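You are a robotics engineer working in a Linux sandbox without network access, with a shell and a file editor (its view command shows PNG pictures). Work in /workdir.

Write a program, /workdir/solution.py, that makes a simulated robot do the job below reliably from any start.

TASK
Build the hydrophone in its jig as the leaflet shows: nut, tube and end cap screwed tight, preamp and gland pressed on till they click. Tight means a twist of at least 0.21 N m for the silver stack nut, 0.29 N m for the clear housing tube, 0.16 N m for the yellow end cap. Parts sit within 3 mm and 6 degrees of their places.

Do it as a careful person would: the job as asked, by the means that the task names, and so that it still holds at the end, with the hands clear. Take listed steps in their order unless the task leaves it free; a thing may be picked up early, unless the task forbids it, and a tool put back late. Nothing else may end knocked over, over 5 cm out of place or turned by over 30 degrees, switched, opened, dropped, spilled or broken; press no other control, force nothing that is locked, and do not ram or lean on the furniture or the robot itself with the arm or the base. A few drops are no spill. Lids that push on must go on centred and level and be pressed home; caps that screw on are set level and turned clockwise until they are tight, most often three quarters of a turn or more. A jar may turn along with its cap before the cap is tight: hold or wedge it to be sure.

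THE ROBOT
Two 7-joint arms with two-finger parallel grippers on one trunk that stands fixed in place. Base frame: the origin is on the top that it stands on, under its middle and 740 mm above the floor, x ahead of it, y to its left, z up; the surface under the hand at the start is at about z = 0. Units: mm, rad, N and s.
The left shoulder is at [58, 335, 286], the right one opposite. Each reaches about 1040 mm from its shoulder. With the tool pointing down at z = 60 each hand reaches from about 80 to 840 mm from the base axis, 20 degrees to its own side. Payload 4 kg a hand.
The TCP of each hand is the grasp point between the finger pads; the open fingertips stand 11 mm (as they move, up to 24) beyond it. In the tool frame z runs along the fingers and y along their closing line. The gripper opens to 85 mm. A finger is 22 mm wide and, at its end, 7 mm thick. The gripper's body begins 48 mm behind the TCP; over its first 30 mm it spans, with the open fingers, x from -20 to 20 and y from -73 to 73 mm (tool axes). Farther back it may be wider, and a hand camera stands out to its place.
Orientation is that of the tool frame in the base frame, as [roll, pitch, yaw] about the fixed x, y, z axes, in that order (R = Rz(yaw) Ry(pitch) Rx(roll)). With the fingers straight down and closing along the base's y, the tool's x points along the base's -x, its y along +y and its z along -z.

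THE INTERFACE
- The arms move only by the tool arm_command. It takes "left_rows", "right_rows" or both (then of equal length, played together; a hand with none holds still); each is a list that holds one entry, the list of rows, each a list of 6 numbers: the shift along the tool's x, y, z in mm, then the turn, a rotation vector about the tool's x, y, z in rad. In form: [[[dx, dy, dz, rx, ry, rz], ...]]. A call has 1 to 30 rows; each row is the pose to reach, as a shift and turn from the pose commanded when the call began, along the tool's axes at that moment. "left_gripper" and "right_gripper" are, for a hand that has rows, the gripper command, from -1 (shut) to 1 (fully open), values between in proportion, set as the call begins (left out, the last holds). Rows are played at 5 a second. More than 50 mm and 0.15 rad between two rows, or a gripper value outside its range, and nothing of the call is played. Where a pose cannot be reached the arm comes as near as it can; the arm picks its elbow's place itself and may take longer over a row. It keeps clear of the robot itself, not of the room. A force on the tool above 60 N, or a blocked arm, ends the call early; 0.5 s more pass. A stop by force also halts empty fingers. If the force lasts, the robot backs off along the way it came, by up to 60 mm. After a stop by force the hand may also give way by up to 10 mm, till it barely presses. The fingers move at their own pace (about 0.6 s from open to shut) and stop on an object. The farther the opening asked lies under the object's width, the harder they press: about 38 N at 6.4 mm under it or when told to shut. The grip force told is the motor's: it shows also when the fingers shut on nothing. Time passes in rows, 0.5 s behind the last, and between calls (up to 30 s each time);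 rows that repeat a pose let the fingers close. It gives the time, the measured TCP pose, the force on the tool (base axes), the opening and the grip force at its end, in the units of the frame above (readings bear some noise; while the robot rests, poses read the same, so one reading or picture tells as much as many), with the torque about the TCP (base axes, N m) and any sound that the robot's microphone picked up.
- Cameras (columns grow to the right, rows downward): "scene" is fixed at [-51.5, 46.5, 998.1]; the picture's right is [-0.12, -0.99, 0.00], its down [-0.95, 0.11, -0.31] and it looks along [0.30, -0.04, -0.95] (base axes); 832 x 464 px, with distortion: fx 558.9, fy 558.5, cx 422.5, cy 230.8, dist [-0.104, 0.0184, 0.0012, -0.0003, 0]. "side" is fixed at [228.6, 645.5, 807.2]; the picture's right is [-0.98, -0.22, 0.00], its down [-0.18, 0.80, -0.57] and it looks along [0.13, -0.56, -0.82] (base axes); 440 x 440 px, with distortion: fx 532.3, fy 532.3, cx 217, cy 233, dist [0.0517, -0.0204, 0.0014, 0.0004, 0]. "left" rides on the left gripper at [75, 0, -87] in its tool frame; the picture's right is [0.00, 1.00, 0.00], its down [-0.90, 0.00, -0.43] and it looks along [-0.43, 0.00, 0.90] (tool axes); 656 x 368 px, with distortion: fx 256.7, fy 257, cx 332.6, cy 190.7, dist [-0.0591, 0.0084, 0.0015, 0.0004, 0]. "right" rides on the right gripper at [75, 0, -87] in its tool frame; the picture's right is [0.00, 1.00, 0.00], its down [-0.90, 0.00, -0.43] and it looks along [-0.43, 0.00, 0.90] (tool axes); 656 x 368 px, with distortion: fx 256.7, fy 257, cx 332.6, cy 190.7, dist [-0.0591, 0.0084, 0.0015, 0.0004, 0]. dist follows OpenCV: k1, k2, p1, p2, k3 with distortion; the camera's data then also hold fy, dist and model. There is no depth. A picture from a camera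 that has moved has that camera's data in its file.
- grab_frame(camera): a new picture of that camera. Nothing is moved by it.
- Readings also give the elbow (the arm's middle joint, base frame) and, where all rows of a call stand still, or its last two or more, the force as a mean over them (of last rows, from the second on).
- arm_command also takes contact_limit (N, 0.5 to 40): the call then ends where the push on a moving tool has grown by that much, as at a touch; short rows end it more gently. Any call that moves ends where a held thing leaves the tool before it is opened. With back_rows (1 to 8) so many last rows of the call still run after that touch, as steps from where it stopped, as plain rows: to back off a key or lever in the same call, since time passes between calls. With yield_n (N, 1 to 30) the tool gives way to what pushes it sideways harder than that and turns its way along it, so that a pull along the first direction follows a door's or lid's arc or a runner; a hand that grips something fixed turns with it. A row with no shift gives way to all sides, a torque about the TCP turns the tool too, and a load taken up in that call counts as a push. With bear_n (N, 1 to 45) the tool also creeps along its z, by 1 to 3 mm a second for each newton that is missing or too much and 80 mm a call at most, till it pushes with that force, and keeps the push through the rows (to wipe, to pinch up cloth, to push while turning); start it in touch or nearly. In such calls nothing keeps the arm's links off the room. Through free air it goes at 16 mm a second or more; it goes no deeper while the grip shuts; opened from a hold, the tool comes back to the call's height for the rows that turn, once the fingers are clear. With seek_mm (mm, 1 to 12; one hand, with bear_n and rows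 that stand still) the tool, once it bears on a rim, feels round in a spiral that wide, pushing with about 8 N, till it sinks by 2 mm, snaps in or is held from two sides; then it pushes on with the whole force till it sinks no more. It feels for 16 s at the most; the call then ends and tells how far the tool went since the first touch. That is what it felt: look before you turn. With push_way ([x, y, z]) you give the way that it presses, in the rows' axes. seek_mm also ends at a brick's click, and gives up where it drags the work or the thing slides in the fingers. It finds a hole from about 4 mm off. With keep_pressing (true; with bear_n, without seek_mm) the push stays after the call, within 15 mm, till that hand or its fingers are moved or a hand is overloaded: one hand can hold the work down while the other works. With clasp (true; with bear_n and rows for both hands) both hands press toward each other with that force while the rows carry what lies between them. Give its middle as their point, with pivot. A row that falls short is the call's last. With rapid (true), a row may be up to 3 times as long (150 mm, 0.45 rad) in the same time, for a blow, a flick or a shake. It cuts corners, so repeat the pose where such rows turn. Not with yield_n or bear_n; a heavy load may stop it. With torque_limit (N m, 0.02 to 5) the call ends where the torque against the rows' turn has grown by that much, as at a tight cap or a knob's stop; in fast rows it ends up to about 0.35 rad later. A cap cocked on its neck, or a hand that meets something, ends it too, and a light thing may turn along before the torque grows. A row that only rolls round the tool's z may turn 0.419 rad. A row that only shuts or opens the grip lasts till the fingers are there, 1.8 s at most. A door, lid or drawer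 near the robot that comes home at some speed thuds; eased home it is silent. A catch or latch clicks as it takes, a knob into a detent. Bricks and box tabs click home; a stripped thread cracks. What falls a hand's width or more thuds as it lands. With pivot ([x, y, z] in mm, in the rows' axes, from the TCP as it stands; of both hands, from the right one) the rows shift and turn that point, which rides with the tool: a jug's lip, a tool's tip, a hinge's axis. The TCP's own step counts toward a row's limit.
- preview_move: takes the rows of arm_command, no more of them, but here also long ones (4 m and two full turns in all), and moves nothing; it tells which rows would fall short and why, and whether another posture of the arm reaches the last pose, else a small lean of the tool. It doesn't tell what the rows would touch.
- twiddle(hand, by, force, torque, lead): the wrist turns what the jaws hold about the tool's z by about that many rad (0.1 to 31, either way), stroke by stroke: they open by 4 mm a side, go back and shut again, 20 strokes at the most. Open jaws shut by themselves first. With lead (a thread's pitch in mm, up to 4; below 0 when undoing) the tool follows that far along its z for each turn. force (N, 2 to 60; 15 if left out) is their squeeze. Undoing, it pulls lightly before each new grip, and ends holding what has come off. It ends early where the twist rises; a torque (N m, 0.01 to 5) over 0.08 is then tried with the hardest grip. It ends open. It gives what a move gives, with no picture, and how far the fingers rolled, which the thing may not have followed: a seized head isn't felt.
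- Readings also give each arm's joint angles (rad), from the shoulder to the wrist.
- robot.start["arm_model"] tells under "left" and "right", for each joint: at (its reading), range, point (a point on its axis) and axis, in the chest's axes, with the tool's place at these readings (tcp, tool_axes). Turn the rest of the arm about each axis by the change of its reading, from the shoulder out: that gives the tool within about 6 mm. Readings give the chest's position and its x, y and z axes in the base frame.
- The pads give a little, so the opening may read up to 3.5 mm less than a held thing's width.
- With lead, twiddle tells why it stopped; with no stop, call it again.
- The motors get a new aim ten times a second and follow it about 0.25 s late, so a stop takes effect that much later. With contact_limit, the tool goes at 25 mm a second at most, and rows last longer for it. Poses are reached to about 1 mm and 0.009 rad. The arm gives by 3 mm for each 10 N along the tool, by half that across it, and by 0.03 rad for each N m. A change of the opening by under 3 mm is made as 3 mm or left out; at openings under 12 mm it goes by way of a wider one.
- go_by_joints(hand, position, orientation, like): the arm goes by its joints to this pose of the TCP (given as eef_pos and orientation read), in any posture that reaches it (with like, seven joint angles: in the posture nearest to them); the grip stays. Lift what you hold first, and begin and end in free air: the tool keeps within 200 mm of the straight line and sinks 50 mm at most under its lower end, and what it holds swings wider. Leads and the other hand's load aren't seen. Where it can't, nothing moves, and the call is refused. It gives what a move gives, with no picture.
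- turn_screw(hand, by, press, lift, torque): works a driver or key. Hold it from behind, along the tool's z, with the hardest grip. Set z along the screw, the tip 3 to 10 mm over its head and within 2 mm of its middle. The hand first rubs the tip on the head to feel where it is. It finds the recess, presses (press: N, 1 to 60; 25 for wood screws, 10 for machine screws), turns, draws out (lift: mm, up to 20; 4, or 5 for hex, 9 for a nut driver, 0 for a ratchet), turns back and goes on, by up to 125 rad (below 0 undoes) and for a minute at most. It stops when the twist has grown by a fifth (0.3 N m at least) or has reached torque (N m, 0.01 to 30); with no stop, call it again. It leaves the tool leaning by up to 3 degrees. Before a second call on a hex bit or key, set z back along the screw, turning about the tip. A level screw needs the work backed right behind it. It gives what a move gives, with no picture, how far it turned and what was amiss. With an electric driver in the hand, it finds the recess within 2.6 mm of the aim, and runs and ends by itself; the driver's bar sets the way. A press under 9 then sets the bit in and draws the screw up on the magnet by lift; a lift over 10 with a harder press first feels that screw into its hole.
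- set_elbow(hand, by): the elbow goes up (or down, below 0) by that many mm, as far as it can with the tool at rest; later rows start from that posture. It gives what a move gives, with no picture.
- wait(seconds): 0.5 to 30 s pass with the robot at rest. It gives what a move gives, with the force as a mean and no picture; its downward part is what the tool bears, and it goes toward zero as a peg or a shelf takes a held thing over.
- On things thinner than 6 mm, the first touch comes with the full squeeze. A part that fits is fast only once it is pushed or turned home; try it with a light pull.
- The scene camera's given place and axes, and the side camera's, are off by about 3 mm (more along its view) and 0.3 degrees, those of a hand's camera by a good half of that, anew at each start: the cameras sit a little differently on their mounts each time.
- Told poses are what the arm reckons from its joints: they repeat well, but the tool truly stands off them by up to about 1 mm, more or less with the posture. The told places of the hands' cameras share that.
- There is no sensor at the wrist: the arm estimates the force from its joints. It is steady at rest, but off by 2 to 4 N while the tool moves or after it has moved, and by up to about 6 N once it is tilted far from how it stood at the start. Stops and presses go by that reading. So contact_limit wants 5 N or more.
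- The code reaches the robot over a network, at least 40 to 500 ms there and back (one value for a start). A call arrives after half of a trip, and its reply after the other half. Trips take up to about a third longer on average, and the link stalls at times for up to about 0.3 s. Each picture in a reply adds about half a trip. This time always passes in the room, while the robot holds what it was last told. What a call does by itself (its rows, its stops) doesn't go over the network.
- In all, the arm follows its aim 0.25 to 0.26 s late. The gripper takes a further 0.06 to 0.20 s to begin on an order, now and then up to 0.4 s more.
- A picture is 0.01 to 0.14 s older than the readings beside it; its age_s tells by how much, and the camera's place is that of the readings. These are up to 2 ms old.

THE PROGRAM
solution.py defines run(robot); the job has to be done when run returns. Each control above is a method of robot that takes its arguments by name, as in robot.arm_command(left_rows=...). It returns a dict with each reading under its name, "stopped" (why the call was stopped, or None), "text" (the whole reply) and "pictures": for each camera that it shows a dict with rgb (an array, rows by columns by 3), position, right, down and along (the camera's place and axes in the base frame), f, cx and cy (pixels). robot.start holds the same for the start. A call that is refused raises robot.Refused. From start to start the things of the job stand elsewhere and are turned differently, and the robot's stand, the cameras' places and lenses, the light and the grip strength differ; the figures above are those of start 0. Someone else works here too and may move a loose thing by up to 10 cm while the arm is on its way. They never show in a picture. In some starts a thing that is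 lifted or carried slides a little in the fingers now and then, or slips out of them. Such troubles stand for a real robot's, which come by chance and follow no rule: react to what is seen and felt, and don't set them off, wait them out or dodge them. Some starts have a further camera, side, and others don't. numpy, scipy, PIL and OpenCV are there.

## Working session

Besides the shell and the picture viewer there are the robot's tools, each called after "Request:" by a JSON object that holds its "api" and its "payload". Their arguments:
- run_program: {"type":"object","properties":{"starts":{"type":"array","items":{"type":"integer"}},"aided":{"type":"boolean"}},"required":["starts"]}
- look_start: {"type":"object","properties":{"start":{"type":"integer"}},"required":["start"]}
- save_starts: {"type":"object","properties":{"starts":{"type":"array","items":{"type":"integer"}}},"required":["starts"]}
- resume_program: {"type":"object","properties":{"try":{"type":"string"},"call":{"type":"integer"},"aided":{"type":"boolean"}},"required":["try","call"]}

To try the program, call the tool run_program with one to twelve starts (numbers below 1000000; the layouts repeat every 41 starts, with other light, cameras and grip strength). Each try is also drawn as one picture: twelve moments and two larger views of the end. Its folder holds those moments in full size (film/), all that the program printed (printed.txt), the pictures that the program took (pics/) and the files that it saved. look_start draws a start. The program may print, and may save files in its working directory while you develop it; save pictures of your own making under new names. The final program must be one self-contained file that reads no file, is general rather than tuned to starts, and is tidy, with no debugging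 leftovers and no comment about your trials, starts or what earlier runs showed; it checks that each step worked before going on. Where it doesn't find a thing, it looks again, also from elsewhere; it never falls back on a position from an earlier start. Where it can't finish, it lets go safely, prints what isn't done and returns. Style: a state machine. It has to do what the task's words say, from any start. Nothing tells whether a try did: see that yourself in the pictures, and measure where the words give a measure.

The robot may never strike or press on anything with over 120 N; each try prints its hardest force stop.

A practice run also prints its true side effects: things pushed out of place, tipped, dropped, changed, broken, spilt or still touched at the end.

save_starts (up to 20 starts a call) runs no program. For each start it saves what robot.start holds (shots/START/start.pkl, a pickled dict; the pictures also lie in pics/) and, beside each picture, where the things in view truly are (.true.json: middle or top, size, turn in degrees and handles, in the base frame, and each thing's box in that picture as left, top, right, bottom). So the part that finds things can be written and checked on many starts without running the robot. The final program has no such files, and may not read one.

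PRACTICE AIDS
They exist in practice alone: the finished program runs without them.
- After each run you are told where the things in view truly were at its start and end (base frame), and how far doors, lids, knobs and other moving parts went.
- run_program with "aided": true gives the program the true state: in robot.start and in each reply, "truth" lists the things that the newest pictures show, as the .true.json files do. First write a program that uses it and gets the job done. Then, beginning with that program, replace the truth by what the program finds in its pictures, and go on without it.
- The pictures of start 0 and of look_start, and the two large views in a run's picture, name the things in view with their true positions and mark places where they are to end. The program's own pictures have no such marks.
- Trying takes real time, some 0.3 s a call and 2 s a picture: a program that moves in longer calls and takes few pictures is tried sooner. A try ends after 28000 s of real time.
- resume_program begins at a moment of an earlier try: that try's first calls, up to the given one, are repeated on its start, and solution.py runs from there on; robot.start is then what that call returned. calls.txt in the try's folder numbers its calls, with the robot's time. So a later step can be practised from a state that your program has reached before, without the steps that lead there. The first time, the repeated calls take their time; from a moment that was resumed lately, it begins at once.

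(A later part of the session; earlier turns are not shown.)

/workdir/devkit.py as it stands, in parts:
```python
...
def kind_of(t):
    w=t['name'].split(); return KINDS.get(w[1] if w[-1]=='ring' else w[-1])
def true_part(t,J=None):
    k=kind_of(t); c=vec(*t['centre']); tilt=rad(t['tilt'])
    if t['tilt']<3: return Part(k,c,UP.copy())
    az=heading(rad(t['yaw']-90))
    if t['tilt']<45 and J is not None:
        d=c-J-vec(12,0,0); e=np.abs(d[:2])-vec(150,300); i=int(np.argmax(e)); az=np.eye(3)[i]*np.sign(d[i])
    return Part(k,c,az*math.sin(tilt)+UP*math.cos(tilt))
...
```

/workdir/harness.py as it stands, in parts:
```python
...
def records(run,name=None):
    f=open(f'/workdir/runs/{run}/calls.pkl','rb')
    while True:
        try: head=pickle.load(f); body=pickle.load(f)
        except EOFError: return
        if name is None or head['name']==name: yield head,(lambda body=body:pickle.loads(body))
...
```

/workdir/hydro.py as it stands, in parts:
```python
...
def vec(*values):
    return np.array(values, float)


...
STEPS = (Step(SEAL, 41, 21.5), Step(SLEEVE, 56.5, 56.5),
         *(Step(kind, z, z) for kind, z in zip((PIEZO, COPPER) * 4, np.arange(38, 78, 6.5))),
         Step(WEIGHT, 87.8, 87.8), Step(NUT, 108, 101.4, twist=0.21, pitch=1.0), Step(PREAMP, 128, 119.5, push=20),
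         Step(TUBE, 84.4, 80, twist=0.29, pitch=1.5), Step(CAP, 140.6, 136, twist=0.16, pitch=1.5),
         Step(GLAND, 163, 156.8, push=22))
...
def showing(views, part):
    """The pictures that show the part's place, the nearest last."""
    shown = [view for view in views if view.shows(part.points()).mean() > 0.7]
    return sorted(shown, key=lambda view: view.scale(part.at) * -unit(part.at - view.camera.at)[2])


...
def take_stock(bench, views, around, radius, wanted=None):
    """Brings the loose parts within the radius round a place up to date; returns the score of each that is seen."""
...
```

```bash
cd /workdir; cat src/h_stock.py src/i_hands.py
```

```text
# ---------------------------------------------------------------- keeping track of the parts

SURE, FAINT = 0.45, 0.22      # scores of a match that leaves no doubt, and of one that is hardly a match


def showing(views, part):
    """The pictures that show the part's place, the nearest last."""
    shown = [view for view in views if view.shows(part.points()).mean() > 0.7]
    return sorted(shown, key=lambda view: view.scale(part.at) * -unit(part.at - view.camera.at)[2])


def follow(bench, views, part):
    """Fits a part anew in the two nearest pictures that show its place. Returns its score and the part."""
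    views = showing(views, part)[-2:]
    if not views:
        return 0.0, part
    _, pixel = match(views[-1], shape_of(part.kind), part.pose, 7 * views[-1].scale(part.at), coarseness(views[-1], part))
    return refine(bench, views, seen_at(views[-1], part, pixel))


def overlap(one, other):
    return min(one.body.distance(other.at), other.body.distance(one.at)) < 3


def take_stock(bench, views, around, radius, wanted=None):
    """Brings the loose parts within the radius round a place up to date; returns the score of each that is seen."""
    seen = [part for part in bench.loose if np.linalg.norm((part.at - around)[:2]) < radius and showing(views, part)]
    kept = [part for part in bench.loose if part not in seen]
    places = Counter(step.kind for step in STEPS[bench.done:]) - Counter(part.kind for part in kept)
    sightings = []
    for part in seen:
        score, fitted = follow(bench, views, part)
        if score > FAINT or part.kind is not wanted:
            sightings.append((score, fitted if score > FAINT else part))

    def best():
        chosen = {}
        for score, part in sorted(sightings, key=lambda sighting: -sighting[0]):
            if (sum(other.kind is part.kind for other in chosen) < places[part.kind]
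                    and not any(overlap(part, other) for other in [*chosen, *kept])):
                chosen[part] = score
        return chosen

    for kind, view in product(places, views):
        sure = [part for part, score in best().items() if score > SURE and (part.kind is not wanted or view is not views[0])]
        if sum(part.kind is kind for part in sure) < places[kind]:
            for score, part in spot(bench, view.without(part.points() for part in sure), kind, around, radius):
                score, part = follow(bench, views, part) if score > FAINT and len(views) > 1 else (score, part)
                is_bush = np.linalg.norm((part.at - bench.jig - BUSH)[:2]) < 8 and kind.radius < 25
                if score > FAINT + 0.08 * (kind is not wanted) and not is_bush:
                    sightings.append((score, part))
    scores = best()
    bench.loose = kept + list(scores)
    return scores


def find_again(view, part):
    """Where a part that was fitted before lies in a new picture; None if it is not there any more."""
    shape = shape_of(part.kind)
    _, pixel = match(view, shape, part.pose, 4 * view.scale(part.at), coarseness(view, part))
    spread = vec(3, 3, 0.1, 1e-3, 1e-3, 0.03)
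    pose = fit([view], shape, seen_at(view, part, pixel).pose, spread, part.pose)
    found = Part(part.kind, pose.at, pose.axes[:, 2])
    same = np.linalg.norm(found.at - part.at) < 4 and angle_between(found.axis, part.axis) < rad(5)
    return found if same and match(view, shape, pose)[0] > FAINT else None


def find_held(view, tool, held):
    """How the part really sits between the pads, where it may have slid or swung, or sag if it is soft."""
    shape, pads, options = shape_of(held.kind), UP * (tip_reach(held.kind.width) - 6), []
    sag = 0.1 if held.kind.wall else 0.01
    for swing in (0, 12, -12, 25, -25, 40, -40):
        swung = turn(vec(0, rad(swing), 0))
        guess = Part(held.kind, pads + swung @ (held.at - pads), swung @ held.axis).carried_to(tool)
        rough = coarseness(view, guess)
        _, pixel = match(view, shape, guess.pose, 8 * view.scale(guess.at), rough)
        start = Pose(view.camera.at + view.ray(pixel) * np.linalg.norm(guess.at - view.camera.at), guess.pose.axes)
        pose = fit([view], shape, start, vec(1, 0.4, 2, sag, 0.06, sag), guess.pose, tool.axes,
                   reaches=(2 * rough + 1, 2 * rough + 1, rough + 2, 3, 2, 2, 1.5))
        options.append((match(view, shape, pose)[0] - abs(swing) / 400, Part(held.kind, pose.at, pose.axes[:, 2])))
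        if options[0][0] > SURE:
            break
    score, part = max(options, key=lambda option: option[0])
    return part.seen_from(tool) if score > FAINT / 2 else None


def find_rod(view, done, rod):
    """The axis of the work as this picture shows it, from where it was seen before."""
    return fit([view], work_shape(done), Pose(rod, np.eye(3)), np.r_[0.7, 0.7, 0.2, LEVEL]).at * vec(1, 1, 0)


def find_on_work(view, done, rod):
    """The part of the present step as it sits on the work; None if it is not there."""
    step = STEPS[done]
    shape = Shape(step.kind.bands, screens=tuple(band.lifted(-step.home) for band in work_bands(done)))
    heights = np.arange(step.home - 2, max(step.rest + 8, ROD_TOP + step.kind.half + 2), 1.5)
    poses = [Pose(rod + UP * z, np.eye(3)) for z in heights]
    pose = max(poses, key=lambda p: match(view, shape, p, 2, 2)[0])
    pose = fit([view], shape, pose, vec(0.4, 0.4, 3, 0.03, 0.03, 1e-4), reaches=(4, 3, 2, 1.5))
    return Part(step.kind, pose.at, pose.axes[:, 2]) if match(view, shape, pose)[0] > FAINT else None


class Eyes:
    """The cameras, with what has been learnt of their mounts and colours."""

    def __init__(self, robot, arms, bench):
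        self.robot, self.arms, self.bench = robot, arms, bench
        self.fixed = sorted(set(robot.start["pictures"]) - set(SIDES))
        self.mounts, self.whites = {}, {}

    def grab(self, camera):
        """A new picture, with the robot's own body marked as hiding things."""
        picture = self.robot.grab_frame(camera=camera)["pictures"][camera]
        told = Pose(vec(*picture["position"]), np.column_stack([picture[way] for way in ("right", "down", "along")]))
        pose = corrected(told, self.mounts.get(camera, np.zeros(6)))
        if camera not in self.whites and self.bench.jig is not None:
            board = self.bench.jig + flat_grid(BOARD_FROM, BOARD_TO, 10, BOARD_TOP).reshape(-1, 3)
            self.whites[camera] = View(picture, pose, 1).balance(board)
        hulls = []
        for arm in self.arms.values():
            if arm.side == camera:
                hulls += [arm.pose.to_world(half) for half in jaw_points(arm.width)]
            else:
                hulls += [link.points(40) for link in arm.links()]
        return View(picture, pose, self.whites.get(camera, 1)).without(hulls)

    def of_bench(self, view):
        """The picture with the leaflet, the work and the robot's stands marked as hiding things."""
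        sheet = block_points((0, -LEAFLET_WIDTH / 2 - 3, 0), (1, LEAFLET_WIDTH / 2 + 3, LEAFLET_HEIGHT + 10), 40)
        bodies = [body.points() for body in (*self.bench.work(), *STANDS)]
        return view.without([self.bench.leaflet.to_world(sheet)] + bodies)

    def find_bench(self):
        """Finds the board and the leaflet with the first camera that shows both; returns that camera."""
        for camera in self.fixed + list(SIDES):
            self.bench.jig = find_board(self.grab(camera))
            if self.bench.jig is not None:
                self.bench.leaflet = find_leaflet(self.grab(camera), self.bench.jig)
                if self.bench.leaflet is not None:
                    return camera
        raise Trouble("the board with its leaflet is not to be seen")


# ---------------------------------------------------------------- both hands on the bench

PARKED = {side: Pose(vec(350, 420 * sign, 290), tool_axes(rad(-90 * sign))) for side, sign in SIDES.items()}
PARKED_JOINTS = [-0.28, 0.25, 0.0, 1.75, 0.0, 1.15, -1.29]


def loaded_hand(load):
    """Points round the hand and the part that it holds, if any, in the tool frame."""
    return hand_envelope() if load is None else np.vstack([hand_envelope(), load.points()])


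class Hands:
    """Moves the two arms about the bench, one at a time, while the other waits at its side."""

    def __init__(self, robot, bench):
        readings = dict(robot.start)
        self.arms = {side: Arm(robot, side, readings) for side in SIDES}
        self.bench = bench

    def other(self, arm):
        return next(other for other in self.arms.values() if other is not arm)

    def nearest(self, place):
        return self.arms["left" if place[1] > 0 else "right"]

    def tools(self):
        return {side: arm.aim for side, arm in self.arms.items()}

    def parked_links(self):
        """For each arm, the other one as it stands when it waits."""
        return {side: links(other, PARKED[other], posture(other, PARKED[other].at, PARKED[other].axes).elbow)
                for side, other in zip(SIDES, reversed(SIDES))}

    def unwind(self, arm):
        """Takes the arm to its waiting place by its joints, whatever posture it is in."""
        pose = PARKED[arm.side]
        arm.call("go_by_joints", hand=arm.side, position=pose.at.tolist(), like=PARKED_JOINTS,
                 orientation=Rotation.from_matrix(pose.axes).as_euler("xyz").tolist())
        arm.aim = arm.pose

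    def park(self, arm):
        if np.linalg.norm(arm.aim.at - PARKED[arm.side].at) > 10 and not self.move(arm, PARKED[arm.side]):
            arm.run([arm.aim.moved(UP * max(PARKED[arm.side].at[2] - arm.aim.at[2], 1))])
            self.unwind(arm)

    def travel(self, arm, goal, load=None, opening=None):
        """Takes the hand to the goal after the other has made room; tells whether there was a way."""
        self.park(self.other(arm))
        if self.move(arm, goal, load, opening):
            return True
        for yaw in (90, 180, 270):
            halfway = Pose(vec(370, 200 * SIDES[arm.side], 280), tool_axes(rad(yaw)))
            if any(self.routes(arm, halfway, goal, load)) and self.move(arm, halfway, load):
                return self.move(arm, goal, load, opening)
        return False

    def routes(self, arm, start, goal, load):
        obstacles = self.bench.travel_obstacles() + self.other(arm).links()
        return find_routes(arm.side, start, goal, loaded_hand(load), obstacles)

    def rise(self, arm, load=None, step=25.0):
        """Goes straight up till the hand and its load are over all that stands near."""
        points, obstacles = arm.aim.to_world(loaded_hand(load)), self.bench.tall_things()
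        lift = max(TRAVEL_HEIGHT - points[:, 2].min(), 0)
        while clearance(points + UP * lift, obstacles) < 12:
            lift += 4
        if lift > 3:
            arm.run([arm.aim.moved(UP * lift)], step)

    def move(self, arm, goal, load=None, opening=None):
        for route in islice(self.routes(arm, arm.aim, goal, load), 3):
            if arm.can_follow(route):
                arm.run(route, 40 if load is None else 32, opening)
                self.raise_elbow(arm)
                return True
        return False

    def raise_elbow(self, arm):
        sag = posture(arm.side, arm.aim.at, arm.aim.axes).elbow[2] - arm.read("elbow")[2]
        if sag > 45:
            arm.call("set_elbow", hand=arm.side, by=float(sag))
```

```bash
cd /workdir; cat src/j_job.py
```

```text
# ---------------------------------------------------------------- the job

TWIST_MARGIN = 1.65       # screwed parts are tightened to this many times their least twist
SEATED = 2.0              # a part within this distance of its height is home
MOST_TROUBLES = 12        # in one step of the build


class State(Enum):
    SURVEY = auto()       # find the board, check the cameras, find the parts
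    CHOOSE = auto()       # choose the next part and the hand for it
    SEARCH = auto()       # look all over the bench for a part that is missing
    LOOK = auto()         # look at the part from close by
    PICK = auto()         # take it
    STAGE = auto()        # set it down again, to take it in a better way
    FIT = auto()          # put it on the work
    SCREW = auto()        # turn it till it is tight
    PRESS = auto()        # press it till it clicks
    CHECK = auto()        # see that it sits in its place
    RECOVER = auto()      # get clear after a trouble
    LEAVE = auto()        # let go and take the hands away
    END = auto()


class Job:
    """The state machine: each state is a method that returns the next state."""

    def __init__(self, robot):
        self.bench = Bench(vec(*robot.start["pictures"]["scene"]["position"]))
        self.hands = Hands(robot, self.bench)
        self.eyes = Eyes(robot, self.hands.arms, self.bench)
        self.rods = {}                      # the work's axis as each hand sees it
        self.arm = self.hands.arms["left"]
        self.held = None                    # the part in that arm's hand, in the tool frame
        self.begin_step()

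    def begin_step(self):
        self.part = None                    # the part of this step, where it was last known to be
        self.liked_axes = None              # how the hand will probably take it
        self.tilt = None                    # the tilt to set it down with, if it can't go on directly
        self.height = None                  # how high it sits on the work
        self.fast = False                   # it has been screwed tight or pressed home
        self.viewpoints, self.tried, self.mistaken, self.troubles = [], [], [], 0

    def run(self):
        state = State.SURVEY
        while state is not State.END:
            try:
                state = getattr(self, state.name.lower())()
            except Trouble as trouble:
                print(f"{state.name}: {trouble}")
                self.troubles += 1
                giving_up = State.END if state is State.LEAVE else State.LEAVE
                state = State.RECOVER if self.troubles < MOST_TROUBLES and state is not State.LEAVE else giving_up
        left = [step.kind.name for step in STEPS[self.bench.done:]]
        print(f"Not done: {', '.join(left)}." if left else "The hydrophone is built.")

    def survey(self):
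        bench, eyes = self.bench, self.eyes
        for arm in self.hands.arms.values():
            self.hands.unwind(arm)
        camera = eyes.find_bench()
        overview = eyes.grab(camera)
        for self.arm in self.hands.arms.values():
            side = self.arm.side
            views = [eyes.grab(side) for pose in survey_poses(bench, side) if self.hands.travel(self.arm, pose)]
            eyes.mounts[side], rod = calibrate(views, bench.jig, 20)
            if not self.rods:
                bench.jig = rod
                if camera in eyes.fixed:
                    eyes.mounts[camera], _ = calibrate([overview], rod, 0.3)
                bench.leaflet = find_leaflet(overview, rod) or bench.leaflet
                bench.loose = bench.on_holders()
                take_stock(bench, [eyes.of_bench(overview)], rod, math.inf)
            take_stock(bench, [eyes.of_bench(view) for view in views[1:-1]], rod, math.inf)
            self.rods[side] = rod
        return State.CHOOSE

    def picks(self, part):
        """Ways to take the part; those like one that has been tried come last."""
        def tried(grasp):
            return any(np.linalg.norm(pose.at - grasp.pose.at) < 12
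                       and np.linalg.norm(rotvec_of(pose.axes.T @ grasp.pose.axes)) < rad(25) for pose in self.tried)

        for again in (False, True)[:1 + bool(self.tried)]:
            for grasp, tilt in plan_picks(self.bench, part, self.hands.tools(), self.hands.parked_links()):
                if tried(grasp) == again:
                    yield grasp, tilt

    def choose(self):
        if self.bench.done == len(STEPS):
            return State.LEAVE
        parts = [part for part in self.bench.loose if part.kind is self.bench.step.kind]
        if not parts:
            return State.SEARCH
        parts.sort(key=lambda part: np.linalg.norm(part.at - self.bench.jig))
        grasp, self.part = next(((grasp, part) for part in parts for grasp, _ in self.picks(part)), (None, parts[0]))
        self.arm = self.hands.arms[grasp.side] if grasp else self.hands.nearest(self.part.at)
        self.liked_axes = grasp.pose.axes if grasp else self.arm.aim.axes
        return State.LOOK

    def view(self, target, liked_axes, slant):
        """A picture of the target by the hand's camera, from a side that has not been tried."""
        for pose in islice(view_poses(self.bench, self.arm.side, target, liked_axes, slant, self.viewpoints[-3:]), 12):
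            if self.hands.travel(self.arm, pose, opening=FULL_OPENING):
                self.viewpoints.append(pose.to_world(CAMERA_IN_TOOL))
                return self.eyes.grab(self.arm.side)
        raise Trouble(f"the {self.arm.side} hand finds no place to look from")

    def search(self):
        bench, kind = self.bench, self.bench.step.kind

        def shows_it(view):
            view = self.eyes.of_bench(view).without(part.points() for part in self.mistaken)
            take_stock(bench, [view], bench.jig, math.inf, kind)
            return any(part.kind is kind for part in bench.loose)

        for arm in self.hands.arms.values():
            self.hands.park(arm)
        if any(shows_it(self.eyes.grab(camera)) for camera in self.eyes.fixed):
            return State.CHOOSE
        places = bench.jig + flat_grid((-200, -440), (201, 441), 200, 0).reshape(-1, 3)
        for place in sorted(places, key=lambda p: np.linalg.norm(p - (self.part.at if self.part else bench.jig))):
            self.arm = self.hands.nearest(place)
            with suppress(Trouble):
                if shows_it(self.view(place + UP * 100, self.arm.aim.axes, rad(10))):
                    return State.CHOOSE
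        self.mistaken = []
        raise Trouble(f"the {kind.name} is nowhere to be seen")

    def look(self):
        kind, place = self.part.kind, self.part.at
        views = [self.eyes.of_bench(self.view(place, self.liked_axes, rad(22))) for _ in range(2)]
        scores = take_stock(self.bench, views, place, 135, kind)
        parts = [part for part in scores if part.kind is kind]
        if not parts:
            self.bench.loose = [part for part in self.bench.loose if part is not self.part]
            self.mistaken.append(self.part)
            raise Trouble(f"the {kind.name} is not where it was seen")
        self.part = min(parts, key=lambda part: np.linalg.norm(part.at - place))
        return State.PICK if np.linalg.norm(self.part.at - place) < 40 else State.CHOOSE

    def pick(self):
        kind = self.part.kind
        for grasp, self.tilt in islice(self.picks(self.part), 12):
            self.arm = arm = self.hands.arms[grasp.side]
            if self.hands.travel(arm, grasp.hover) and arm.can_follow(spaced([arm.aim, grasp.pose], 20)):
                break
        else:
            raise Trouble(f"no hand gets at the {kind.name}")
        found = find_again(self.eyes.of_bench(self.eyes.grab(arm.side)), grasp.pinch.part)
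        if found is None:
            raise Trouble(f"the {kind.name} has moved")
        self.tried.append(grasp.pose)
        shift = (found.at - grasp.pinch.part.at) * vec(1, 1, 0)
        goal = grasp.pose.moved(shift)
        arm.run([grasp.hover.moved(shift)], opening=grasp.pinch.opening)
        if arm.feel(goal, 5):
            if np.linalg.norm(arm.pose.at - goal.at) > 3:
                raise Trouble(f"the hand met something on its way to the {kind.name}")
            arm.run([arm.aim.moved(UP * 0.7)])
        miss = arm.pose.to_local(goal.at) * vec(1, 0, 1)
        arm.grip(0)
        if not is_gripped(arm.width, grasp.pinch.width):
            arm.grip(grasp.pinch.opening)
            raise Trouble(f"the fingers did not get the {kind.name}")
        self.held, self.grip_width = replace(grasp.held, at=grasp.held.at + miss), arm.width
        self.bench.loose.remove(self.part)
        self.hands.rise(arm, self.held, 16)
        return State.FIT if self.tilt is None else State.STAGE

    def carry(self, poses):
        """Takes the held part to the first of the poses that there is a way to, and sees how it sits in the hand."""
        pose = next((pose for pose in islice(poses, 6) if self.hands.travel(self.arm, pose, self.held)), None)
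        if pose is None:
            raise Trouble(f"there is no way on with the {self.held.kind.name}")
        return pose

    def see_held(self):
        """Looks how the part sits in the hand; returns the picture, with the part marked as hiding things."""
        view = self.eyes.grab(self.arm.side)
        held = find_held(view, self.arm.pose, self.held) if is_gripped(self.arm.width, self.grip_width) else None
        if held is None:
            raise Trouble(f"the {self.held.kind.name} is not in the hand as it was taken")
        self.held = held
        return view.without([held.carried_to(self.arm.pose).points()])

    def let_go(self):
        self.part = self.held.carried_to(self.arm.pose)
        self.held = None
        self.arm.grip(self.grip_width + self.part.kind.opening - self.part.kind.width)

    def stage(self):
        bench, arm, kind = self.bench, self.arm, self.held.kind
        request = bench, self.part, arm.side, self.held, self.tilt
        poses = chain(useful_set_downs(*request, self.hands.tools()), set_down_poses(*request))
        pose = self.carry(raised(pose, loaded_hand(self.held), TRAVEL_HEIGHT) for pose in poses)
        planned = self.held.carried_to(pose)
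        with suppress(Trouble):
            self.see_held()
        arm.run([holding(self.held, pose.axes, planned.at, planned.axis)])
        drop = self.held.carried_to(arm.aim).points()[:, 2].min() - bench.floor(planned.at)
        if not arm.feel(arm.aim.moved(-UP * (drop - 10)), 5):
            arm.feel(arm.aim.moved(-UP * 15), 2)
        if self.held.carried_to(arm.pose).points()[:, 2].min() - bench.floor(planned.at) > 6:
            bench.loose.append(Part(kind, at_height(planned.at, kind.half), UP))
            raise Trouble(f"the {kind.name} met something on its way down")
        self.let_go()
        bench.loose.append(self.part)
        self.hands.rise(arm)
        return State.CHOOSE

    def fit(self):
        bench, arm, step = self.bench, self.arm, self.bench.step
        self.carry(fit_poses(bench, arm.side, self.held, arm.aim))
        for _ in range(3):
            view = self.see_held()
            slant = math.degrees(angle_between(self.held.axis, -UP))
            if min(abs(slant - allowed) for allowed in step.kind.slants) > 10:
                raise Trouble(f"the {step.kind.name} has swung in the fingers")
            rod = find_rod(view, bench.done, self.rods[arm.side])
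            entry = holding(self.held, arm.aim.axes, rod + UP * entry_height(bench, step.kind), UP)
            correction = np.linalg.norm(entry.at - arm.aim.at)
            arm.run([entry])
            if correction < 4:
                break
        self.lower()
        if step.push:
            self.fast = clicks(arm.press(step.push, 2))
        self.height = self.held.carried_to(arm.pose).at[2]
        self.let_go()
        bench.put_on = True
        if step.twist:
            return State.SCREW
        self.hands.rise(arm)
        return State.CHECK

    def lower(self):
        """Feels the held part down onto the work; where it catches on a rim, it feels round for the way on."""
        arm, step = self.arm, self.bench.step

        def height():
            return self.held.carried_to(arm.pose).at[2]

        lowest = step.rest - 4
        if step.kind.slants == (0,):
            lowest = max(lowest, height() - arm.pose.at[2] + ROD_TOP - PALM + 4)
        for _ in range(4):
            if not arm.feel(arm.aim.moved(UP * (lowest - height())), 2) or height() < step.rest + 3:
                return
            if step.kind.wall:
                break
            arm.press(7, 1, seek_mm=3)
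            if height() < max(lowest, step.rest) + 3:
                return
        raise Trouble(f"the {step.kind.name} does not go on")

    def over_work(self, height):
        """The hand upright on the work's axis at that height, turned as it is but away from the wrist's stops."""
        roll = self.arm.read("joint angles")[6]
        yaw = yaw_and_tilt(self.arm.aim.axes)[0] + SIDES[self.arm.side] * (roll - np.clip(roll, -2, 2))
        return Pose(self.rods[self.arm.side] + UP * height, tool_axes(yaw))

    def come_over_work(self, opening):
        """Brings the upright hand over the work, unless it is there."""
        arm = self.arm
        if np.linalg.norm((arm.aim.at - self.bench.jig)[:2]) > 10 or arm.aim.axes[2, 2] > -0.95:
            poses = upright_poses(arm.side, self.bench.jig + UP * (self.bench.work_top() + 45), arm.aim)
            if not any(self.hands.travel(arm, pose, opening=opening) for pose in poses[:6]):
                raise Trouble("the hand finds no way to the work")

    def screw(self):
        arm, step, kind = self.arm, self.bench.step, self.bench.step.kind
        self.come_over_work(kind.opening)
        to_go = (self.height - step.home + 4) / step.pitch * 2 * math.pi
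        while not self.fast:
            if to_go < 0:
                raise Trouble(f"the {kind.name} does not get tight")
            arm.run([self.over_work(self.height + kind.hold[0] + tip_reach(kind.width))], 10, kind.opening)
            self.hands.raise_elbow(arm)
            reply = arm.call("twiddle", hand=arm.side, by=8, force=15, lead=step.pitch, torque=TWIST_MARGIN * step.twist)
            arm.aim = arm.pose
            rolled = reply["fingers rolled"]
            to_go -= max(rolled, 1)
            self.height = max(self.height - rolled * step.pitch / (2 * math.pi), step.home)
            self.fast = "torque asked for" in (reply["stopped"] or "") and rolled < 1.5
        arm.run([self.over_work(arm.aim.at[2])], 10, kind.opening)
        self.hands.rise(arm)
        return State.CHECK

    def press(self):
        """Presses the part home with the tips of the shut fingers."""
        arm, step = self.arm, self.bench.step
        self.come_over_work(0)
        top = self.height + step.kind.half + tip_reach(0)
        arm.run([self.over_work(top + 12)], 10, 0)
        if not arm.feel(arm.aim.moved(-UP * 18), 2):
            raise Trouble(f"the {step.kind.name} is not felt on the work")
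        arm.press(1.4 * step.push, 3)
        self.fast = True
        self.hands.rise(arm)
        return State.CHECK

    def check(self):
        bench, step = self.bench, self.bench.step
        views = (self.view(bench.jig + UP * step.home, self.arm.aim.axes, rad(42)) for _ in range(3))
        part = next(filter(None, (find_on_work(view, bench.done, self.rods[self.arm.side]) for view in views)), None)
        if part is None:
            bench.put_on = self.fast = False
            raise Trouble(f"the {step.kind.name} is not on the work")
        self.height = part.at[2]
        home = abs(self.height - step.home) < SEATED and part.tilt < rad(5)
        if home and (self.fast or not (step.twist or step.push)):
            bench.done, bench.put_on = bench.done + 1, False
            self.begin_step()
            return State.CHOOSE
        self.fast = False
        self.troubles += 1
        if self.troubles < MOST_TROUBLES and (step.twist or step.push):
            return State.SCREW if step.twist else State.PRESS
        raise Trouble(f"the {step.kind.name} sits {self.height - step.home:.1f} mm high")

    def recover(self):
        arm = self.arm
        arm.aim = arm.pose
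        if len(self.rods) < len(SIDES):
            self.rods = {}
            return State.SURVEY
        if self.held:
            arm.grip(0)
            if not is_gripped(arm.width, self.grip_width):
                self.part, self.held = self.held.carried_to(arm.pose), None
                self.bench.put_on = np.linalg.norm((self.part.at - self.bench.jig)[:2]) < 30
        self.hands.rise(arm, self.held)
        if self.held:
            upright = self.held.kind.stands and abs(self.held.carried_to(arm.pose).axis[2]) > 0.7
            self.tilt = UPRIGHT if upright else LYING
            return State.STAGE
        return State.CHECK if self.bench.put_on else State.CHOOSE

    def leave(self):
        if self.held:
            with suppress(Trouble):
                self.recover()
                self.stage()
        if self.bench.leaflet is not None:
            self.hands.rise(self.arm, self.held)
            for arm in (self.arm, self.hands.other(self.arm)):
                self.hands.park(arm)
        return State.END


def run(robot):
    Job(robot).run()
```

```bash
cd /workdir; cat devkit.py | head -60; cat t/held.py; cat t/show.py; cat t/survey.py; cat sub.py; ls t; df -h . | tail -1; du -sh runs
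```

```text
from hydro import *
import lay,pickle
KINDS={'seal':SEAL,'sleeve':SLEEVE,'piezo':PIEZO,'contact':COPPER,'weight':WEIGHT,'nut':NUT,'can':PREAMP,'tube':TUBE,'cap':CAP,'gland':GLAND}
def kind_of(t):
    w=t['name'].split(); return KINDS.get(w[1] if w[-1]=='ring' else w[-1])
def true_part(t,J=None):
    k=kind_of(t); c=vec(*t['centre']); tilt=rad(t['tilt'])
    if t['tilt']<3: return Part(k,c,UP.copy())
    az=heading(rad(t['yaw']-90))
    if t['tilt']<45 and J is not None:
        d=c-J-vec(12,0,0); e=np.abs(d[:2])-vec(150,300); i=int(np.argmax(e)); az=np.eye(3)[i]*np.sign(d[i])
    return Part(k,c,az*math.sin(tilt)+UP*math.cos(tilt))
def true_bench(i):
    T=lay.truth(i); s=[t for t in T if 'seal' in t['name']][0]['centre']; J=vec(s[0]-90,s[1]-120,0)
    st=pickle.load(open(f'/workdir/shots/{i}/start.pkl','rb'))
    b=Bench(st['pictures']['scene']['position'],J,true_leaflet(T,J),[true_part(t,J) for t in T if kind_of(t)])
    return b
def true_leaflet(T,J):
    L=[t for t in T if 'leaflet' in t['name']]
    c,y=(at_height(L[0]['centre'],0),rad(L[0]['yaw']+90)) if L else (J+vec(280,0,0),0)
    return Pose(c-heading(y)*96.5,turn(UP*y)@turn(vec(0,LEAFLET_SLOPE,0)))
from harness import *; from rig import *
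import glob
K=KN[os.environ['K']]; ims=[]
for run in [r[5:] for r in sorted(glob.glob('runs/'+os.environ.get('R','027')+'*'))]:
    if not os.path.exists(f'runs/{run}/calls.pkl'): continue
    for head,load in records(run,'find_held'):
        if STEPS[min(head['done'],14)].kind is not K and head['done']>0: continue
        v,tool,held=load()
        if held.kind is not K: continue
        r=find_held(v,tool,held)
        p=(r or held).carried_to(tool); t=[t for t in head['truth'] if kind_of(t) is K]; t=min(t,key=lambda t:np.linalg.norm(t['centre']-p.at))
        print(len(ims),run[9:],head['n'],'slant',round(math.degrees(angle_between(held.axis,-UP))),None if r is None else (r.at-held.at).round(1),'err',((p.at-t['centre'])@tool.axes).round(1),'tilt',round(math.degrees(p.tilt)),t['tilt'],f'{match(v,shape_of(p.kind),p.pose)[0]:.2f}',breakdown(v,p) if os.environ.get('B') else '')
        ims.append(cv2.resize(draw(v,[(shape_of(p.kind),p.pose)],p.at,s=int(os.environ.get('S',2)),half=int(os.environ.get('H',110))),(380,380),interpolation=cv2.INTER_AREA))
pick=[int(i) for i in os.environ['I'].split()] if 'I' in os.environ else range(min(len(ims),10))
mont([ims[i] for i in pick],'v/held.png',5)
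from harness import *; from rig import *
ims=[]
for spec in os.environ['W'].split():
    run,n=spec.split(':'); 
    for head,load in records(run):
        if head['n']!=int(n) or head['name']!='take_stock' or load() is None: continue
        b,views,*rest=load(); sc=take_stock(b,views,*rest)
        for v in views:
            im=shade(v)
            for p,s in sc.items():
                for q in v.outline(shape_of(p.kind),p.pose)[1]:
                    if np.abs(q).max()<3000: cv2.circle(im,tuple(q.round().astype(int)),0,(255,0,255),-1)
                cv2.putText(im,f'{p.kind.name[:5]} {s:.2f}',tuple(v.project(p.at).astype(int)+(10,0)),0,.4,(255,0,255),1)
            for t in head['truth']:
                if len(rest)>2 and kind_of(t) is rest[2]:
                    p=true_part(t,b.jig); cv2.circle(im,tuple(v.project(p.at).astype(int)),int(25+p.kind.half*v.scale(p.at)),(0,255,255),1)
                    if v.shows(p.at[None])[0]: print(spec,t['centre'],t['tilt'],f'{match(v,shape_of(p.kind),p.pose)[0]:.2f}',breakdown(v,p))
            ims.append(im)
mont(ims,'v/a.png',int(os.environ.get('C',3)),s=float(os.environ.get('Z',1)))
from vis import *
import time,types
GT=pickle.load(open('/workdir/gt.pkl','rb'))
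class FakeArm(Arm):
    def __init__(s,side,rd): s.side,s.readings=side,rd
for run in RUNS[int(os.environ.get('A',0))::int(os.environ.get('N',1))]:
    d=shots(run); S=d['shots']; rd={}; cur=[None]
    robot=types.SimpleNamespace(start={'pictures':{'scene':0}},grab_frame=lambda camera:{'pictures':{camera:cur[0]['pic']}})
    b=Bench(vec(0,0,900)); E=Eyes(robot,{s:FakeArm(s,rd) for s in SIDES},b)
    def grab(s): cur[0]=s; rd.update(s['rd']); return E.grab(s['cam'])
    t0=time.time(); grab(S[0]); E.find_bench(); ov=grab(S[0]); out=[]
    def report(tag,scores,S_):
        T={}
        for s in S_:
            for t in s['truth']:
                if kind_of(t): T[t['name'],tuple(np.round(vec(*t['centre'])/8))]=true_part(t,d['J'])
        bad=[]
        for p in b.loose:
            c=[q for q in T.values() if q.kind is p.kind]; q=min(c,key=lambda q:np.linalg.norm(q.at-p.at)) if c else None
            e=np.linalg.norm(q.at-p.at) if q else 999; a=abs(math.degrees(p.tilt-q.tilt)) if q else 0
            if p.kind.either_way: a=min(a,abs(180-math.degrees(p.tilt+q.tilt))) if q else 0
            if e>6 or a>15: bad.append(f'{p.kind.name[:6]}({scores.get(p,0):.2f}) e{e:.0f} a{a:.0f}')
        miss=Counter(st.kind.name[:6] for st in STEPS)-Counter(p.kind.name[:6] for p in b.loose)
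        out.append(f'{tag}[{time.time()-t0:.0f}s] '+' '.join(bad)+(' MISS '+','.join(miss.elements()) if miss else ''))
    for side in SIDES:
        C=[s for s in S if s['cam']==side and s['tag'].startswith('cal')]; V=[grab(s) for s in C]
        E.mounts[side],rod=calibrate(V,b.jig,20)
        if side=='left':
            b.jig=rod; E.mounts['scene'],_=calibrate([ov],rod,.3); b.leaflet=find_leaflet(ov,rod)
            b.loose=b.on_holders(); report('S',take_stock(b,[E.of_bench(ov)],rod,math.inf),S[:3])
        report(side[0].upper(),take_stock(b,[E.of_bench(v) for v in V[1:-1]],rod,math.inf),S[:3]+C)
    print(run[9:],' | '.join(out),flush=True)
def sub(path,old,new,count=1):
    path='/workdir/src/'+path; s=open(path).read(); assert old in s,(path,old[:60]); open(path,'w').write(s.replace(old,new,count))
def between(path,start,end,new):
    path='/workdir/src/'+path; s=open(path).read(); i=s.index(start); j=s.index(end,i) if end else len(s); open(path,'w').write(s[:i]+new+s[j:])
board.py
cal.py
col.py
dims.py
e1.py
e2.py
gt.py
held.py
mem.py
pl.py
rig.py
sc.py
show.py
spot.py
survey.py
track.py
/dev/vda        252G  3.1G   79G   4% /
1.6G	runs
```

```bash
cd /workdir; cat rig.py vis.py; cat lg.sh; ls runs | tr '\n' ' '
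```

```text
from vis import *
import time,types
class FakeArm(Arm):
    def __init__(s,side,rd): s.side,s.readings=side,rd
def rig(run):
    d=shots(run); S=d['shots']; rd={}; cur=[None]
    robot=types.SimpleNamespace(start={'pictures':{'scene':0}},grab_frame=lambda camera:{'pictures':{camera:cur[0]['pic']}})
    b=Bench(vec(*S[0]['pic']['position'])); E=Eyes(robot,{s:FakeArm(s,rd) for s in SIDES},b)
    def grab(s): cur[0]=s; rd.update(s['rd']); return E.grab(s['cam'])
    grab(S[0]); E.find_bench(); b.jig=MOUNTS[run,'left'][1]
    for side in SIDES: E.mounts[side]=MOUNTS[run,side][0]
    ov=grab(S[0]); E.mounts['scene'],_=calibrate([ov],b.jig,.3); b.leaflet=find_leaflet(ov,b.jig)
    grab(S[4]); grab([s for s in S if s['tag']=='cal1'][-1])
    return d,b,E,grab
def shade(v):
    return np.ascontiguousarray((np.clip(v.picture.rgb,0,255)*(0.4+0.6*v.clear[...,None])).astype(np.uint8)[:,:,::-1])
def breakdown(v,p):
    sh=shape_of(p.kind); _,px,n=v.outline(sh,p.pose); c=v.sample(v.clear,px)
    g=v.picture.grain(1); gg=g[np.clip(px[:,1].round().astype(int),0,g.shape[0]-1),np.clip(px[:,0].round().astype(int),0,g.shape[1]-1)]
    out=f'edge {(gg*(n@[1,-1j])**2*c).real.sum()/max(c.sum(),1):.2f} clear {c.mean():.2f}'
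    pts,paints=sh.faces(p.pose.to_local(v.camera.at))
    for a in set(paints):
        q=v.project(p.pose.to_world(pts[paints==a])); L=v.picture.paint(a)
        out+=f' {a} {v.sample(L,q).mean():.2f} (h{np.median(v.sample(v.picture.colours()[0],q)):.0f} d{np.median(v.sample(v.picture.colours()[1],q)):.2f} l{np.median(v.sample(v.picture.colours()[2],q)):.0f})'
    return out
def crop(v,p,size=220):
    h=int(shape_of(p.kind).size*v.scale(p.at)*0.7)+6
    return cv2.resize(draw(v,[(shape_of(p.kind),p.pose)],p.at,s=max(2,round(size/2/h)),half=h),(size,size))
from devkit import *; from shotlib import *; from mont import mont
def camera_of(p): return Pose(vec(*p['position']),np.column_stack([p['right'],p['down'],p['along']]))
def draw(view,items,crop=None,s=4,half=50):
    """items: (shape,pose). returns an enlarged BGR crop around crop (a 3D point)"""
    im=np.clip(view.picture.rgb,0,255).astype(np.uint8)[:,:,::-1]
    if crop is None: x0=y0=0; im=cv2.resize(im,None,fx=s,fy=s,interpolation=cv2.INTER_CUBIC)
    else:
        x0,y0=np.round(view.project(crop)).astype(int)-half
        im=cv2.resize(cv2.getRectSubPix(np.ascontiguousarray(im),(2*half+1,2*half+1),(float(x0+half),float(y0+half))),None,fx=s,fy=s,interpolation=cv2.INTER_CUBIC)
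    for sh,po in items:
        for q in view.outline(sh,po)[1]:
            if np.abs(q).max()<3000: cv2.circle(im,tuple(np.round(((q-(x0,y0)+.5)*s-.5)*4).astype(int)),4 if s>2 else 2,(255,0,255),-1,cv2.LINE_AA,2)
    return im
def tool_of(s): return Pose(vec(*s['rd'][s['cam']+'_eef_pos']),Rotation.from_euler('xyz',s['rd'][s['cam']+'_orientation']).as_matrix())
def view_of(s,mount=np.zeros(6),white=np.ones(3)):
    v=View(s['pic'],corrected(camera_of(s['pic']),mount),white)
    if s['cam'] in SIDES:
        T=tool_of(s); f=finger_points(round(s['rd'][s['cam']+'_width']))
        v=v.without(T.to_world(f[f[:,1]*side>0]) for side in (1,-1))
    return v
import os
MOUNTS=pickle.load(open('/workdir/mounts.pkl','rb')) if os.path.exists('/workdir/mounts.pkl') else {}
def cview(run,s): return view_of(s,MOUNTS[run,s['cam']][0] if s['cam'] in SIDES else np.zeros(6))
def rect(v,c,u,w,hu,hw,res):
    A,B=np.meshgrid(np.arange(-hu,hu,res),np.arange(hw,-hw,-res)); P=c+A[...,None]*u+B[...,None]*w
    return np.ascontiguousarray(np.clip(255*(v.sample(v.picture.rgb,v.project(P))/255)**0.7,0,255).astype(np.uint8)[:,:,::-1])
def whites(d):
    J=d['J']; out={}
    g=np.stack(np.meshgrid(np.arange(-130,155,10.),np.arange(-290,290,10.),[9.]),-1).reshape(-1,3)+J
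    for s in d['shots']:
        if s['tag'] in('scene','cal1','cal2'):
            v=view_of(s); c=v.sample(v.picture.rgb,v.project(g[v.shows(g)])); c=np.median(c[c[:,1]>c[:,0]*1.15],0)
            out[s['cam']]=BOARD_COLOUR/c*c[1]/BOARD_COLOUR[1]
    return out
def all_views(run):
    d=shots(run); W=whites(d)
    for s in d['shots']: s['view']=view_of(s,MOUNTS[run,s['cam']][0] if s['cam'] in SIDES else np.zeros(6),W[s['cam']])
    return d
KN={k.name:k for k in KINDS.values()}
def bench_of(d):
    T=sum([s['truth'] for s in d['shots']],[]); return Bench(vec(0,0,900),d['J'],true_leaflet(T,d['J']),[])
def hide_leaflet(v,b):
    g=np.stack(np.meshgrid([0],np.linspace(-212,212,9),np.linspace(-2,299,9)),-1).reshape(-1,3); v.hide(b.leaflet.to_world(g))
#!/bin/sh
# lg.sh run fromstep [n]
awk -v s="$2" 'f==0 && $3=="CHOOSE" && $4>=s {f=1} f' /workdir/runs/$1/log.txt | sed -e 's/ joints allow a turn about the tool.s z of: \[[^]]*\]//' -e 's/; the commanded pose.*//' -e 's/  */ /g' -e 's/the force on the tool changed by as much as was asked/touch/' | cut -c1-${4:-230} | head -${3:-60}
002_start0 003_start1 004_start1 005_start0 006_start18 007_start18 008_start18 009_start18 010_start18 011_start18 012_start1 013_start1 014_start1 015_start1 016_start1 017_start1 018_start1 019_start1 020_start1 021_start1 022_start1 023_start1 024_start0 024_start13 024_start17 024_start7 025_start42 025_start43 025_start44 025_start45 025_start46 025_start47 025_start49 025_start50 025_start51 025_start52 025_start53 025_start54 026_start42 026_start43 026_start44 027_start42 027_start43 027_start44 027_start45 027_start46 027_start47 027_start48 027_start49 027_start50 027_start51 028_start43 029_start43 030_start43 
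```

```bash
cd /workdir; export OMP_NUM_THREADS=1; cat > t/stock.py <<'E'
from harness import *; from rig import *
import glob
# replays recorded take_stock calls with a wanted kind; prints those that disagree with the truth
tot=Counter(); t0=time.time()
only=os.environ.get('K')
for run in [r[5:] for r in sorted(glob.glob('runs/'+os.environ.get('R','027')+'*'))][int(os.environ.get('A',0))::int(os.environ.get('N',1))]:
    if not os.path.exists(f'runs/{run}/calls.pkl'): continue
    for head,load in records(run,'take_stock'):
        if only and STEPS[min(head['done'],14)].kind.name!=only and not os.environ.get('ALL'): continue
        a=load()
        if a is None or len(a)<5: continue
        b,views,around,radius,K=a
        if only and K.name!=only: continue
        sc=take_stock(b,views,around,radius,K)
        T=[true_part(t,b.jig) for t in head['truth'] if kind_of(t) is K and np.linalg.norm(vec(*t['centre'][:2])-b.jig[:2])>15]
        vis=[q for q in T if showing(views,q) and np.linalg.norm((q.at-around)[:2])<radius]
        got={p:s for p,s in sc.items() if p.kind is K}; msg=[]
        for p,s in got.items():
            q=min(T,key=lambda q:np.linalg.norm(q.at-p.at)) if T else None
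            e=np.linalg.norm(q.at-p.at) if q else 999; an=min(abs(math.degrees(p.tilt-q.tilt)),abs(180-math.degrees(p.tilt+q.tilt)) if K.either_way else 999) if q else 0
            if e>3+3*(len(views)<2) or an>10: msg.append(f'WRONG {p.at.round()} sc {s:.2f} e{e:.0f} a{an:.0f}'); tot['wrong']+=1
            elif s<float(os.environ.get('LOW',.3)): msg.append(f'low {s:.2f} tilt {math.degrees(p.tilt):.0f}'); tot['low']+=1
            else: tot['ok']+=1
        for q in vis:
            if not any(np.linalg.norm(p.at-q.at)<10 for p in got): msg.append(f'MISS {q.at.round()} tilt {math.degrees(q.tilt):.0f}'); tot['miss']+=1
        if msg: print(f"{run}:{head['n']}",K.name,len(views),'; '.join(msg),flush=True)
print(dict(tot),f'{time.time()-t0:.0f}s')
E
(A=0 N=2 python - < t/stock.py > /tmp/a0.txt 2>&1 &); A=1 N=2 python - < t/stock.py > /tmp/a1.txt 2>&1; sleep 20; cat /tmp/a0.txt /tmp/a1.txt | cut -c1-150 | sed 's/027_start//' | head -70
```

```text
42:433 housing tube 2 low 0.29 tilt 0
44:441 housing tube 2 low 0.28 tilt 0
46:65 seal ring 1 WRONG [434. 100.  19.] sc 0.59 e3 a11
46:71 seal ring 2 WRONG [435. 101.  20.] sc 0.36 e3 a11
46:197 contact ring 2 WRONG [ 363. -142.   20.] sc 0.33 e1 a22
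46:251 contact ring 2 WRONG [ 362. -142.   19.] sc 0.51 e1 a23
46:268 contact ring 2 low 0.26 tilt 88
46:276 contact ring 2 low 0.29 tilt 88
46:334 contact ring 2 low 0.29 tilt 91
46:340 contact ring 2 low 0.28 tilt 91
46:346 contact ring 2 low 0.29 tilt 91
46:358 contact ring 2 low 0.28 tilt 91
48:474 housing tube 2 low 0.28 tilt 0
50:462 housing tube 1 MISS [366. 273.  65.] tilt 0
50:463 housing tube 1 MISS [366. 273.  65.] tilt 0
50:466 housing tube 1 MISS [366. 273.  65.] tilt 0
50:475 housing tube 1 MISS [366. 273.  65.] tilt 0
50:515 housing tube 1 low 0.23 tilt 0
50:521 housing tube 2 MISS [366. 273.  65.] tilt 0
50:578 housing tube 1 MISS [366. 273.  65.] tilt 0
50:579 housing tube 1 MISS [366. 273.  65.] tilt 0
50:582 housing tube 1 MISS [366. 273.  65.] tilt 0
50:591 housing tube 1 low 0.22 tilt 0
50:608 housing tube 2 MISS [366. 273.  65.] tilt 0
{'ok': 107, 'low': 11, 'wrong': 4, 'miss': 9} 187s
43:437 housing tube 1 MISS [ -96.  560. -713.] tilt 91
43:441 housing tube 1 MISS [ -96.  560. -713.] tilt 91
43:444 housing tube 1 MISS [ -96.  560. -713.] tilt 91
43:464 housing tube 1 MISS [ -96.  560. -713.] tilt 91
43:467 housing tube 1 MISS [ -96.  560. -713.] tilt 91
43:470 housing tube 1 MISS [ -96.  560. -713.] tilt 91
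43:473 housing tube 1 MISS [ -96.  560. -713.] tilt 91
43:476 housing tube 1 MISS [ -96.  560. -713.] tilt 91
43:479 housing tube 1 MISS [ -96.  560. -713.] tilt 91
43:482 housing tube 1 MISS [ -96.  560. -713.] tilt 91
43:488 housing tube 1 MISS [ -96.  560. -713.] tilt 91
43:492 housing tube 1 MISS [ -96.  560. -713.] tilt 91
43:495 housing tube 1 MISS [ -96.  560. -713.] tilt 91
43:498 housing tube 1 MISS [ -96.  560. -713.] tilt 91
43:515 housing tube 1 MISS [ -96.  560. -713.] tilt 91
43:518 housing tube 1 MISS [ -96.  560. -713.] tilt 91
43:521 housing tube 1 MISS [ -96.  560. -713.] tilt 91
43:524 housing tube 1 MISS [ -96.  560. -713.] tilt 91
43:527 housing tube 1 MISS [ -96.  560. -713.] tilt 91
43:530 housing tube 1 MISS [ -96.  560. -713.] tilt 91
43:533 housing tube 1 MISS [ -96.  560. -713.] tilt 91
43:539 housing tube 1 MISS [ -96.  560. -713.] tilt 91
43:543 housing tube 1 MISS [ -96.  560. -713.] tilt 91
43:546 housing tube 1 MISS [ -96.  560. -713.] tilt 91
43:549 housing tube 1 MISS [ -96.  560. -713.] tilt 91
43:566 housing tube 1 MISS [ -96.  560. -713.] tilt 91
43:569 housing tube 1 MISS [ -96.  560. -713.] tilt 91
43:572 housing tube 1 MISS [ -96.  560. -713.] tilt 91
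43:575 housing tube 1 MISS [ -96.  560. -713.] tilt 91
43:578 housing tube 1 MISS [ -96.  560. -713.] tilt 91
43:581 housing tube 1 MISS [ -96.  560. -713.] tilt 91
43:584 housing tube 1 MISS [ -96.  560. -713.] tilt 91
43:590 housing tube 1 MISS [ -96.  560. -713.] tilt 91
43:595 housing tube 1 MISS [ -96.  560. -713.] tilt 91
43:598 housing tube 1 MISS [ -96.  560. -713.] tilt 91
43:601 housing tube 1 MISS [ -96.  560. -713.] tilt 91
43:619 housing tube 1 MISS [ -96.  560. -713.] tilt 91
43:622 housing tube 1 MISS [ -96.  560. -713.] tilt 91
43:625 housing tube 1 MISS [ -96.  560. -713.] tilt 91
43:628 housing tube 1 MISS [ -96.  560. -713.] tilt 91
43:631 housing tube 1 MISS [ -96.  560. -713.] tilt 91
43:634 housing tube 1 MISS [ -96.  560. -713.] tilt 91
43:637 housing tube 1 MISS [ -96.  560. -713.] tilt 91
43:643 housing tube 1 MISS [ -96.  560. -713.] tilt 91
43:647 housing tube 1 MISS [ -96.  560. -713.] tilt 91
```

```bash
cd /workdir; export OMP_NUM_THREADS=1; sed -i "s/if kind_of(t) is K and np.linalg.norm/if kind_of(t) is K and t['centre'][2]>-50 and np.linalg.norm/" t/stock.py; grep -v -- '-713' /tmp/a1.txt | sed 's/027_start//' | cut -c1-120 | awk '{k=$2 $3 $5 $6 $7 $8; if(!(k in s)){s[k]=1; print}}' | head -30; W="027_start50:521 027_start51:529" C=2 python - < t/show.py
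```

```text
45:184 piezo ring 2 WRONG [365. 178.  21.] sc 0.51 e2 a28
47:468 housing tube 2 MISS [466. -99.  65.] tilt 0
47:755 cable gland 2 low 0.29 tilt 89
49:111 piezo ring 2 MISS [235.  80.  21.] tilt 0
49:356 stack nut 1 WRONG [-63.  83.  14.] sc 0.36 e639 a81
49:367 stack nut 1 WRONG [-72.  -8.  14.] sc 0.31 e572 a82
49:375 stack nut 2 WRONG [  75. -104.   14.] sc 0.35 e408 a78
49:402 stack nut 1 WRONG [172. 119.  18.] sc 0.27 e582 a72
49:411 stack nut 1 WRONG [161. 101.  14.] sc 0.29 e567 a81
49:417 stack nut 2 WRONG [154.  34.  19.] sc 0.23 e504 a67
51:440 housing tube 2 low 0.23 tilt 0
51:507 cable gland 2 low 0.30 tilt 90
51:529 cable gland 2 MISS [ 469. -109.   19.] tilt 90
51:539 cable gland 1 WRONG [572. 432.   9.] sc 0.23 e551 a2
51:596 cable gland 1 WRONG [  94. -538.    9.] sc 0.25 e569 a2
51:609 cable gland 1 WRONG [678.  95.  20.] sc 0.25 e292 a90
{'ok': 124, 'miss': 60, 'wrong': 11, 'low': 3} 291s
027_start50:521 [366.0, 273.0, 65.0] 0 0.08 edge 0.34 clear 1.00 black 0.22 (h72 d0.07 l79) clear 0.97 (h-158 d0.16 l118)
027_start50:521 [366.0, 273.0, 65.0] 0 0.20 edge 0.50 clear 1.00 black 0.38 (h-155 d0.12 l74) clear 0.98 (h-158 d0.11 l128)
027_start51:529 [469.0, -109.0, 19.0] 90 0.01 edge 0.10 clear 1.00 black 0.50 (h-60 d0.09 l48) brass 0.00 (h-109 d0.11 l25)
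027_start51:529 [469.0, -109.0, 19.0] 90 0.00 edge 0.04 clear 1.00 black 0.52 (h-75 d0.12 l56) brass 0.00 (h-96 d0.11 l40)
```

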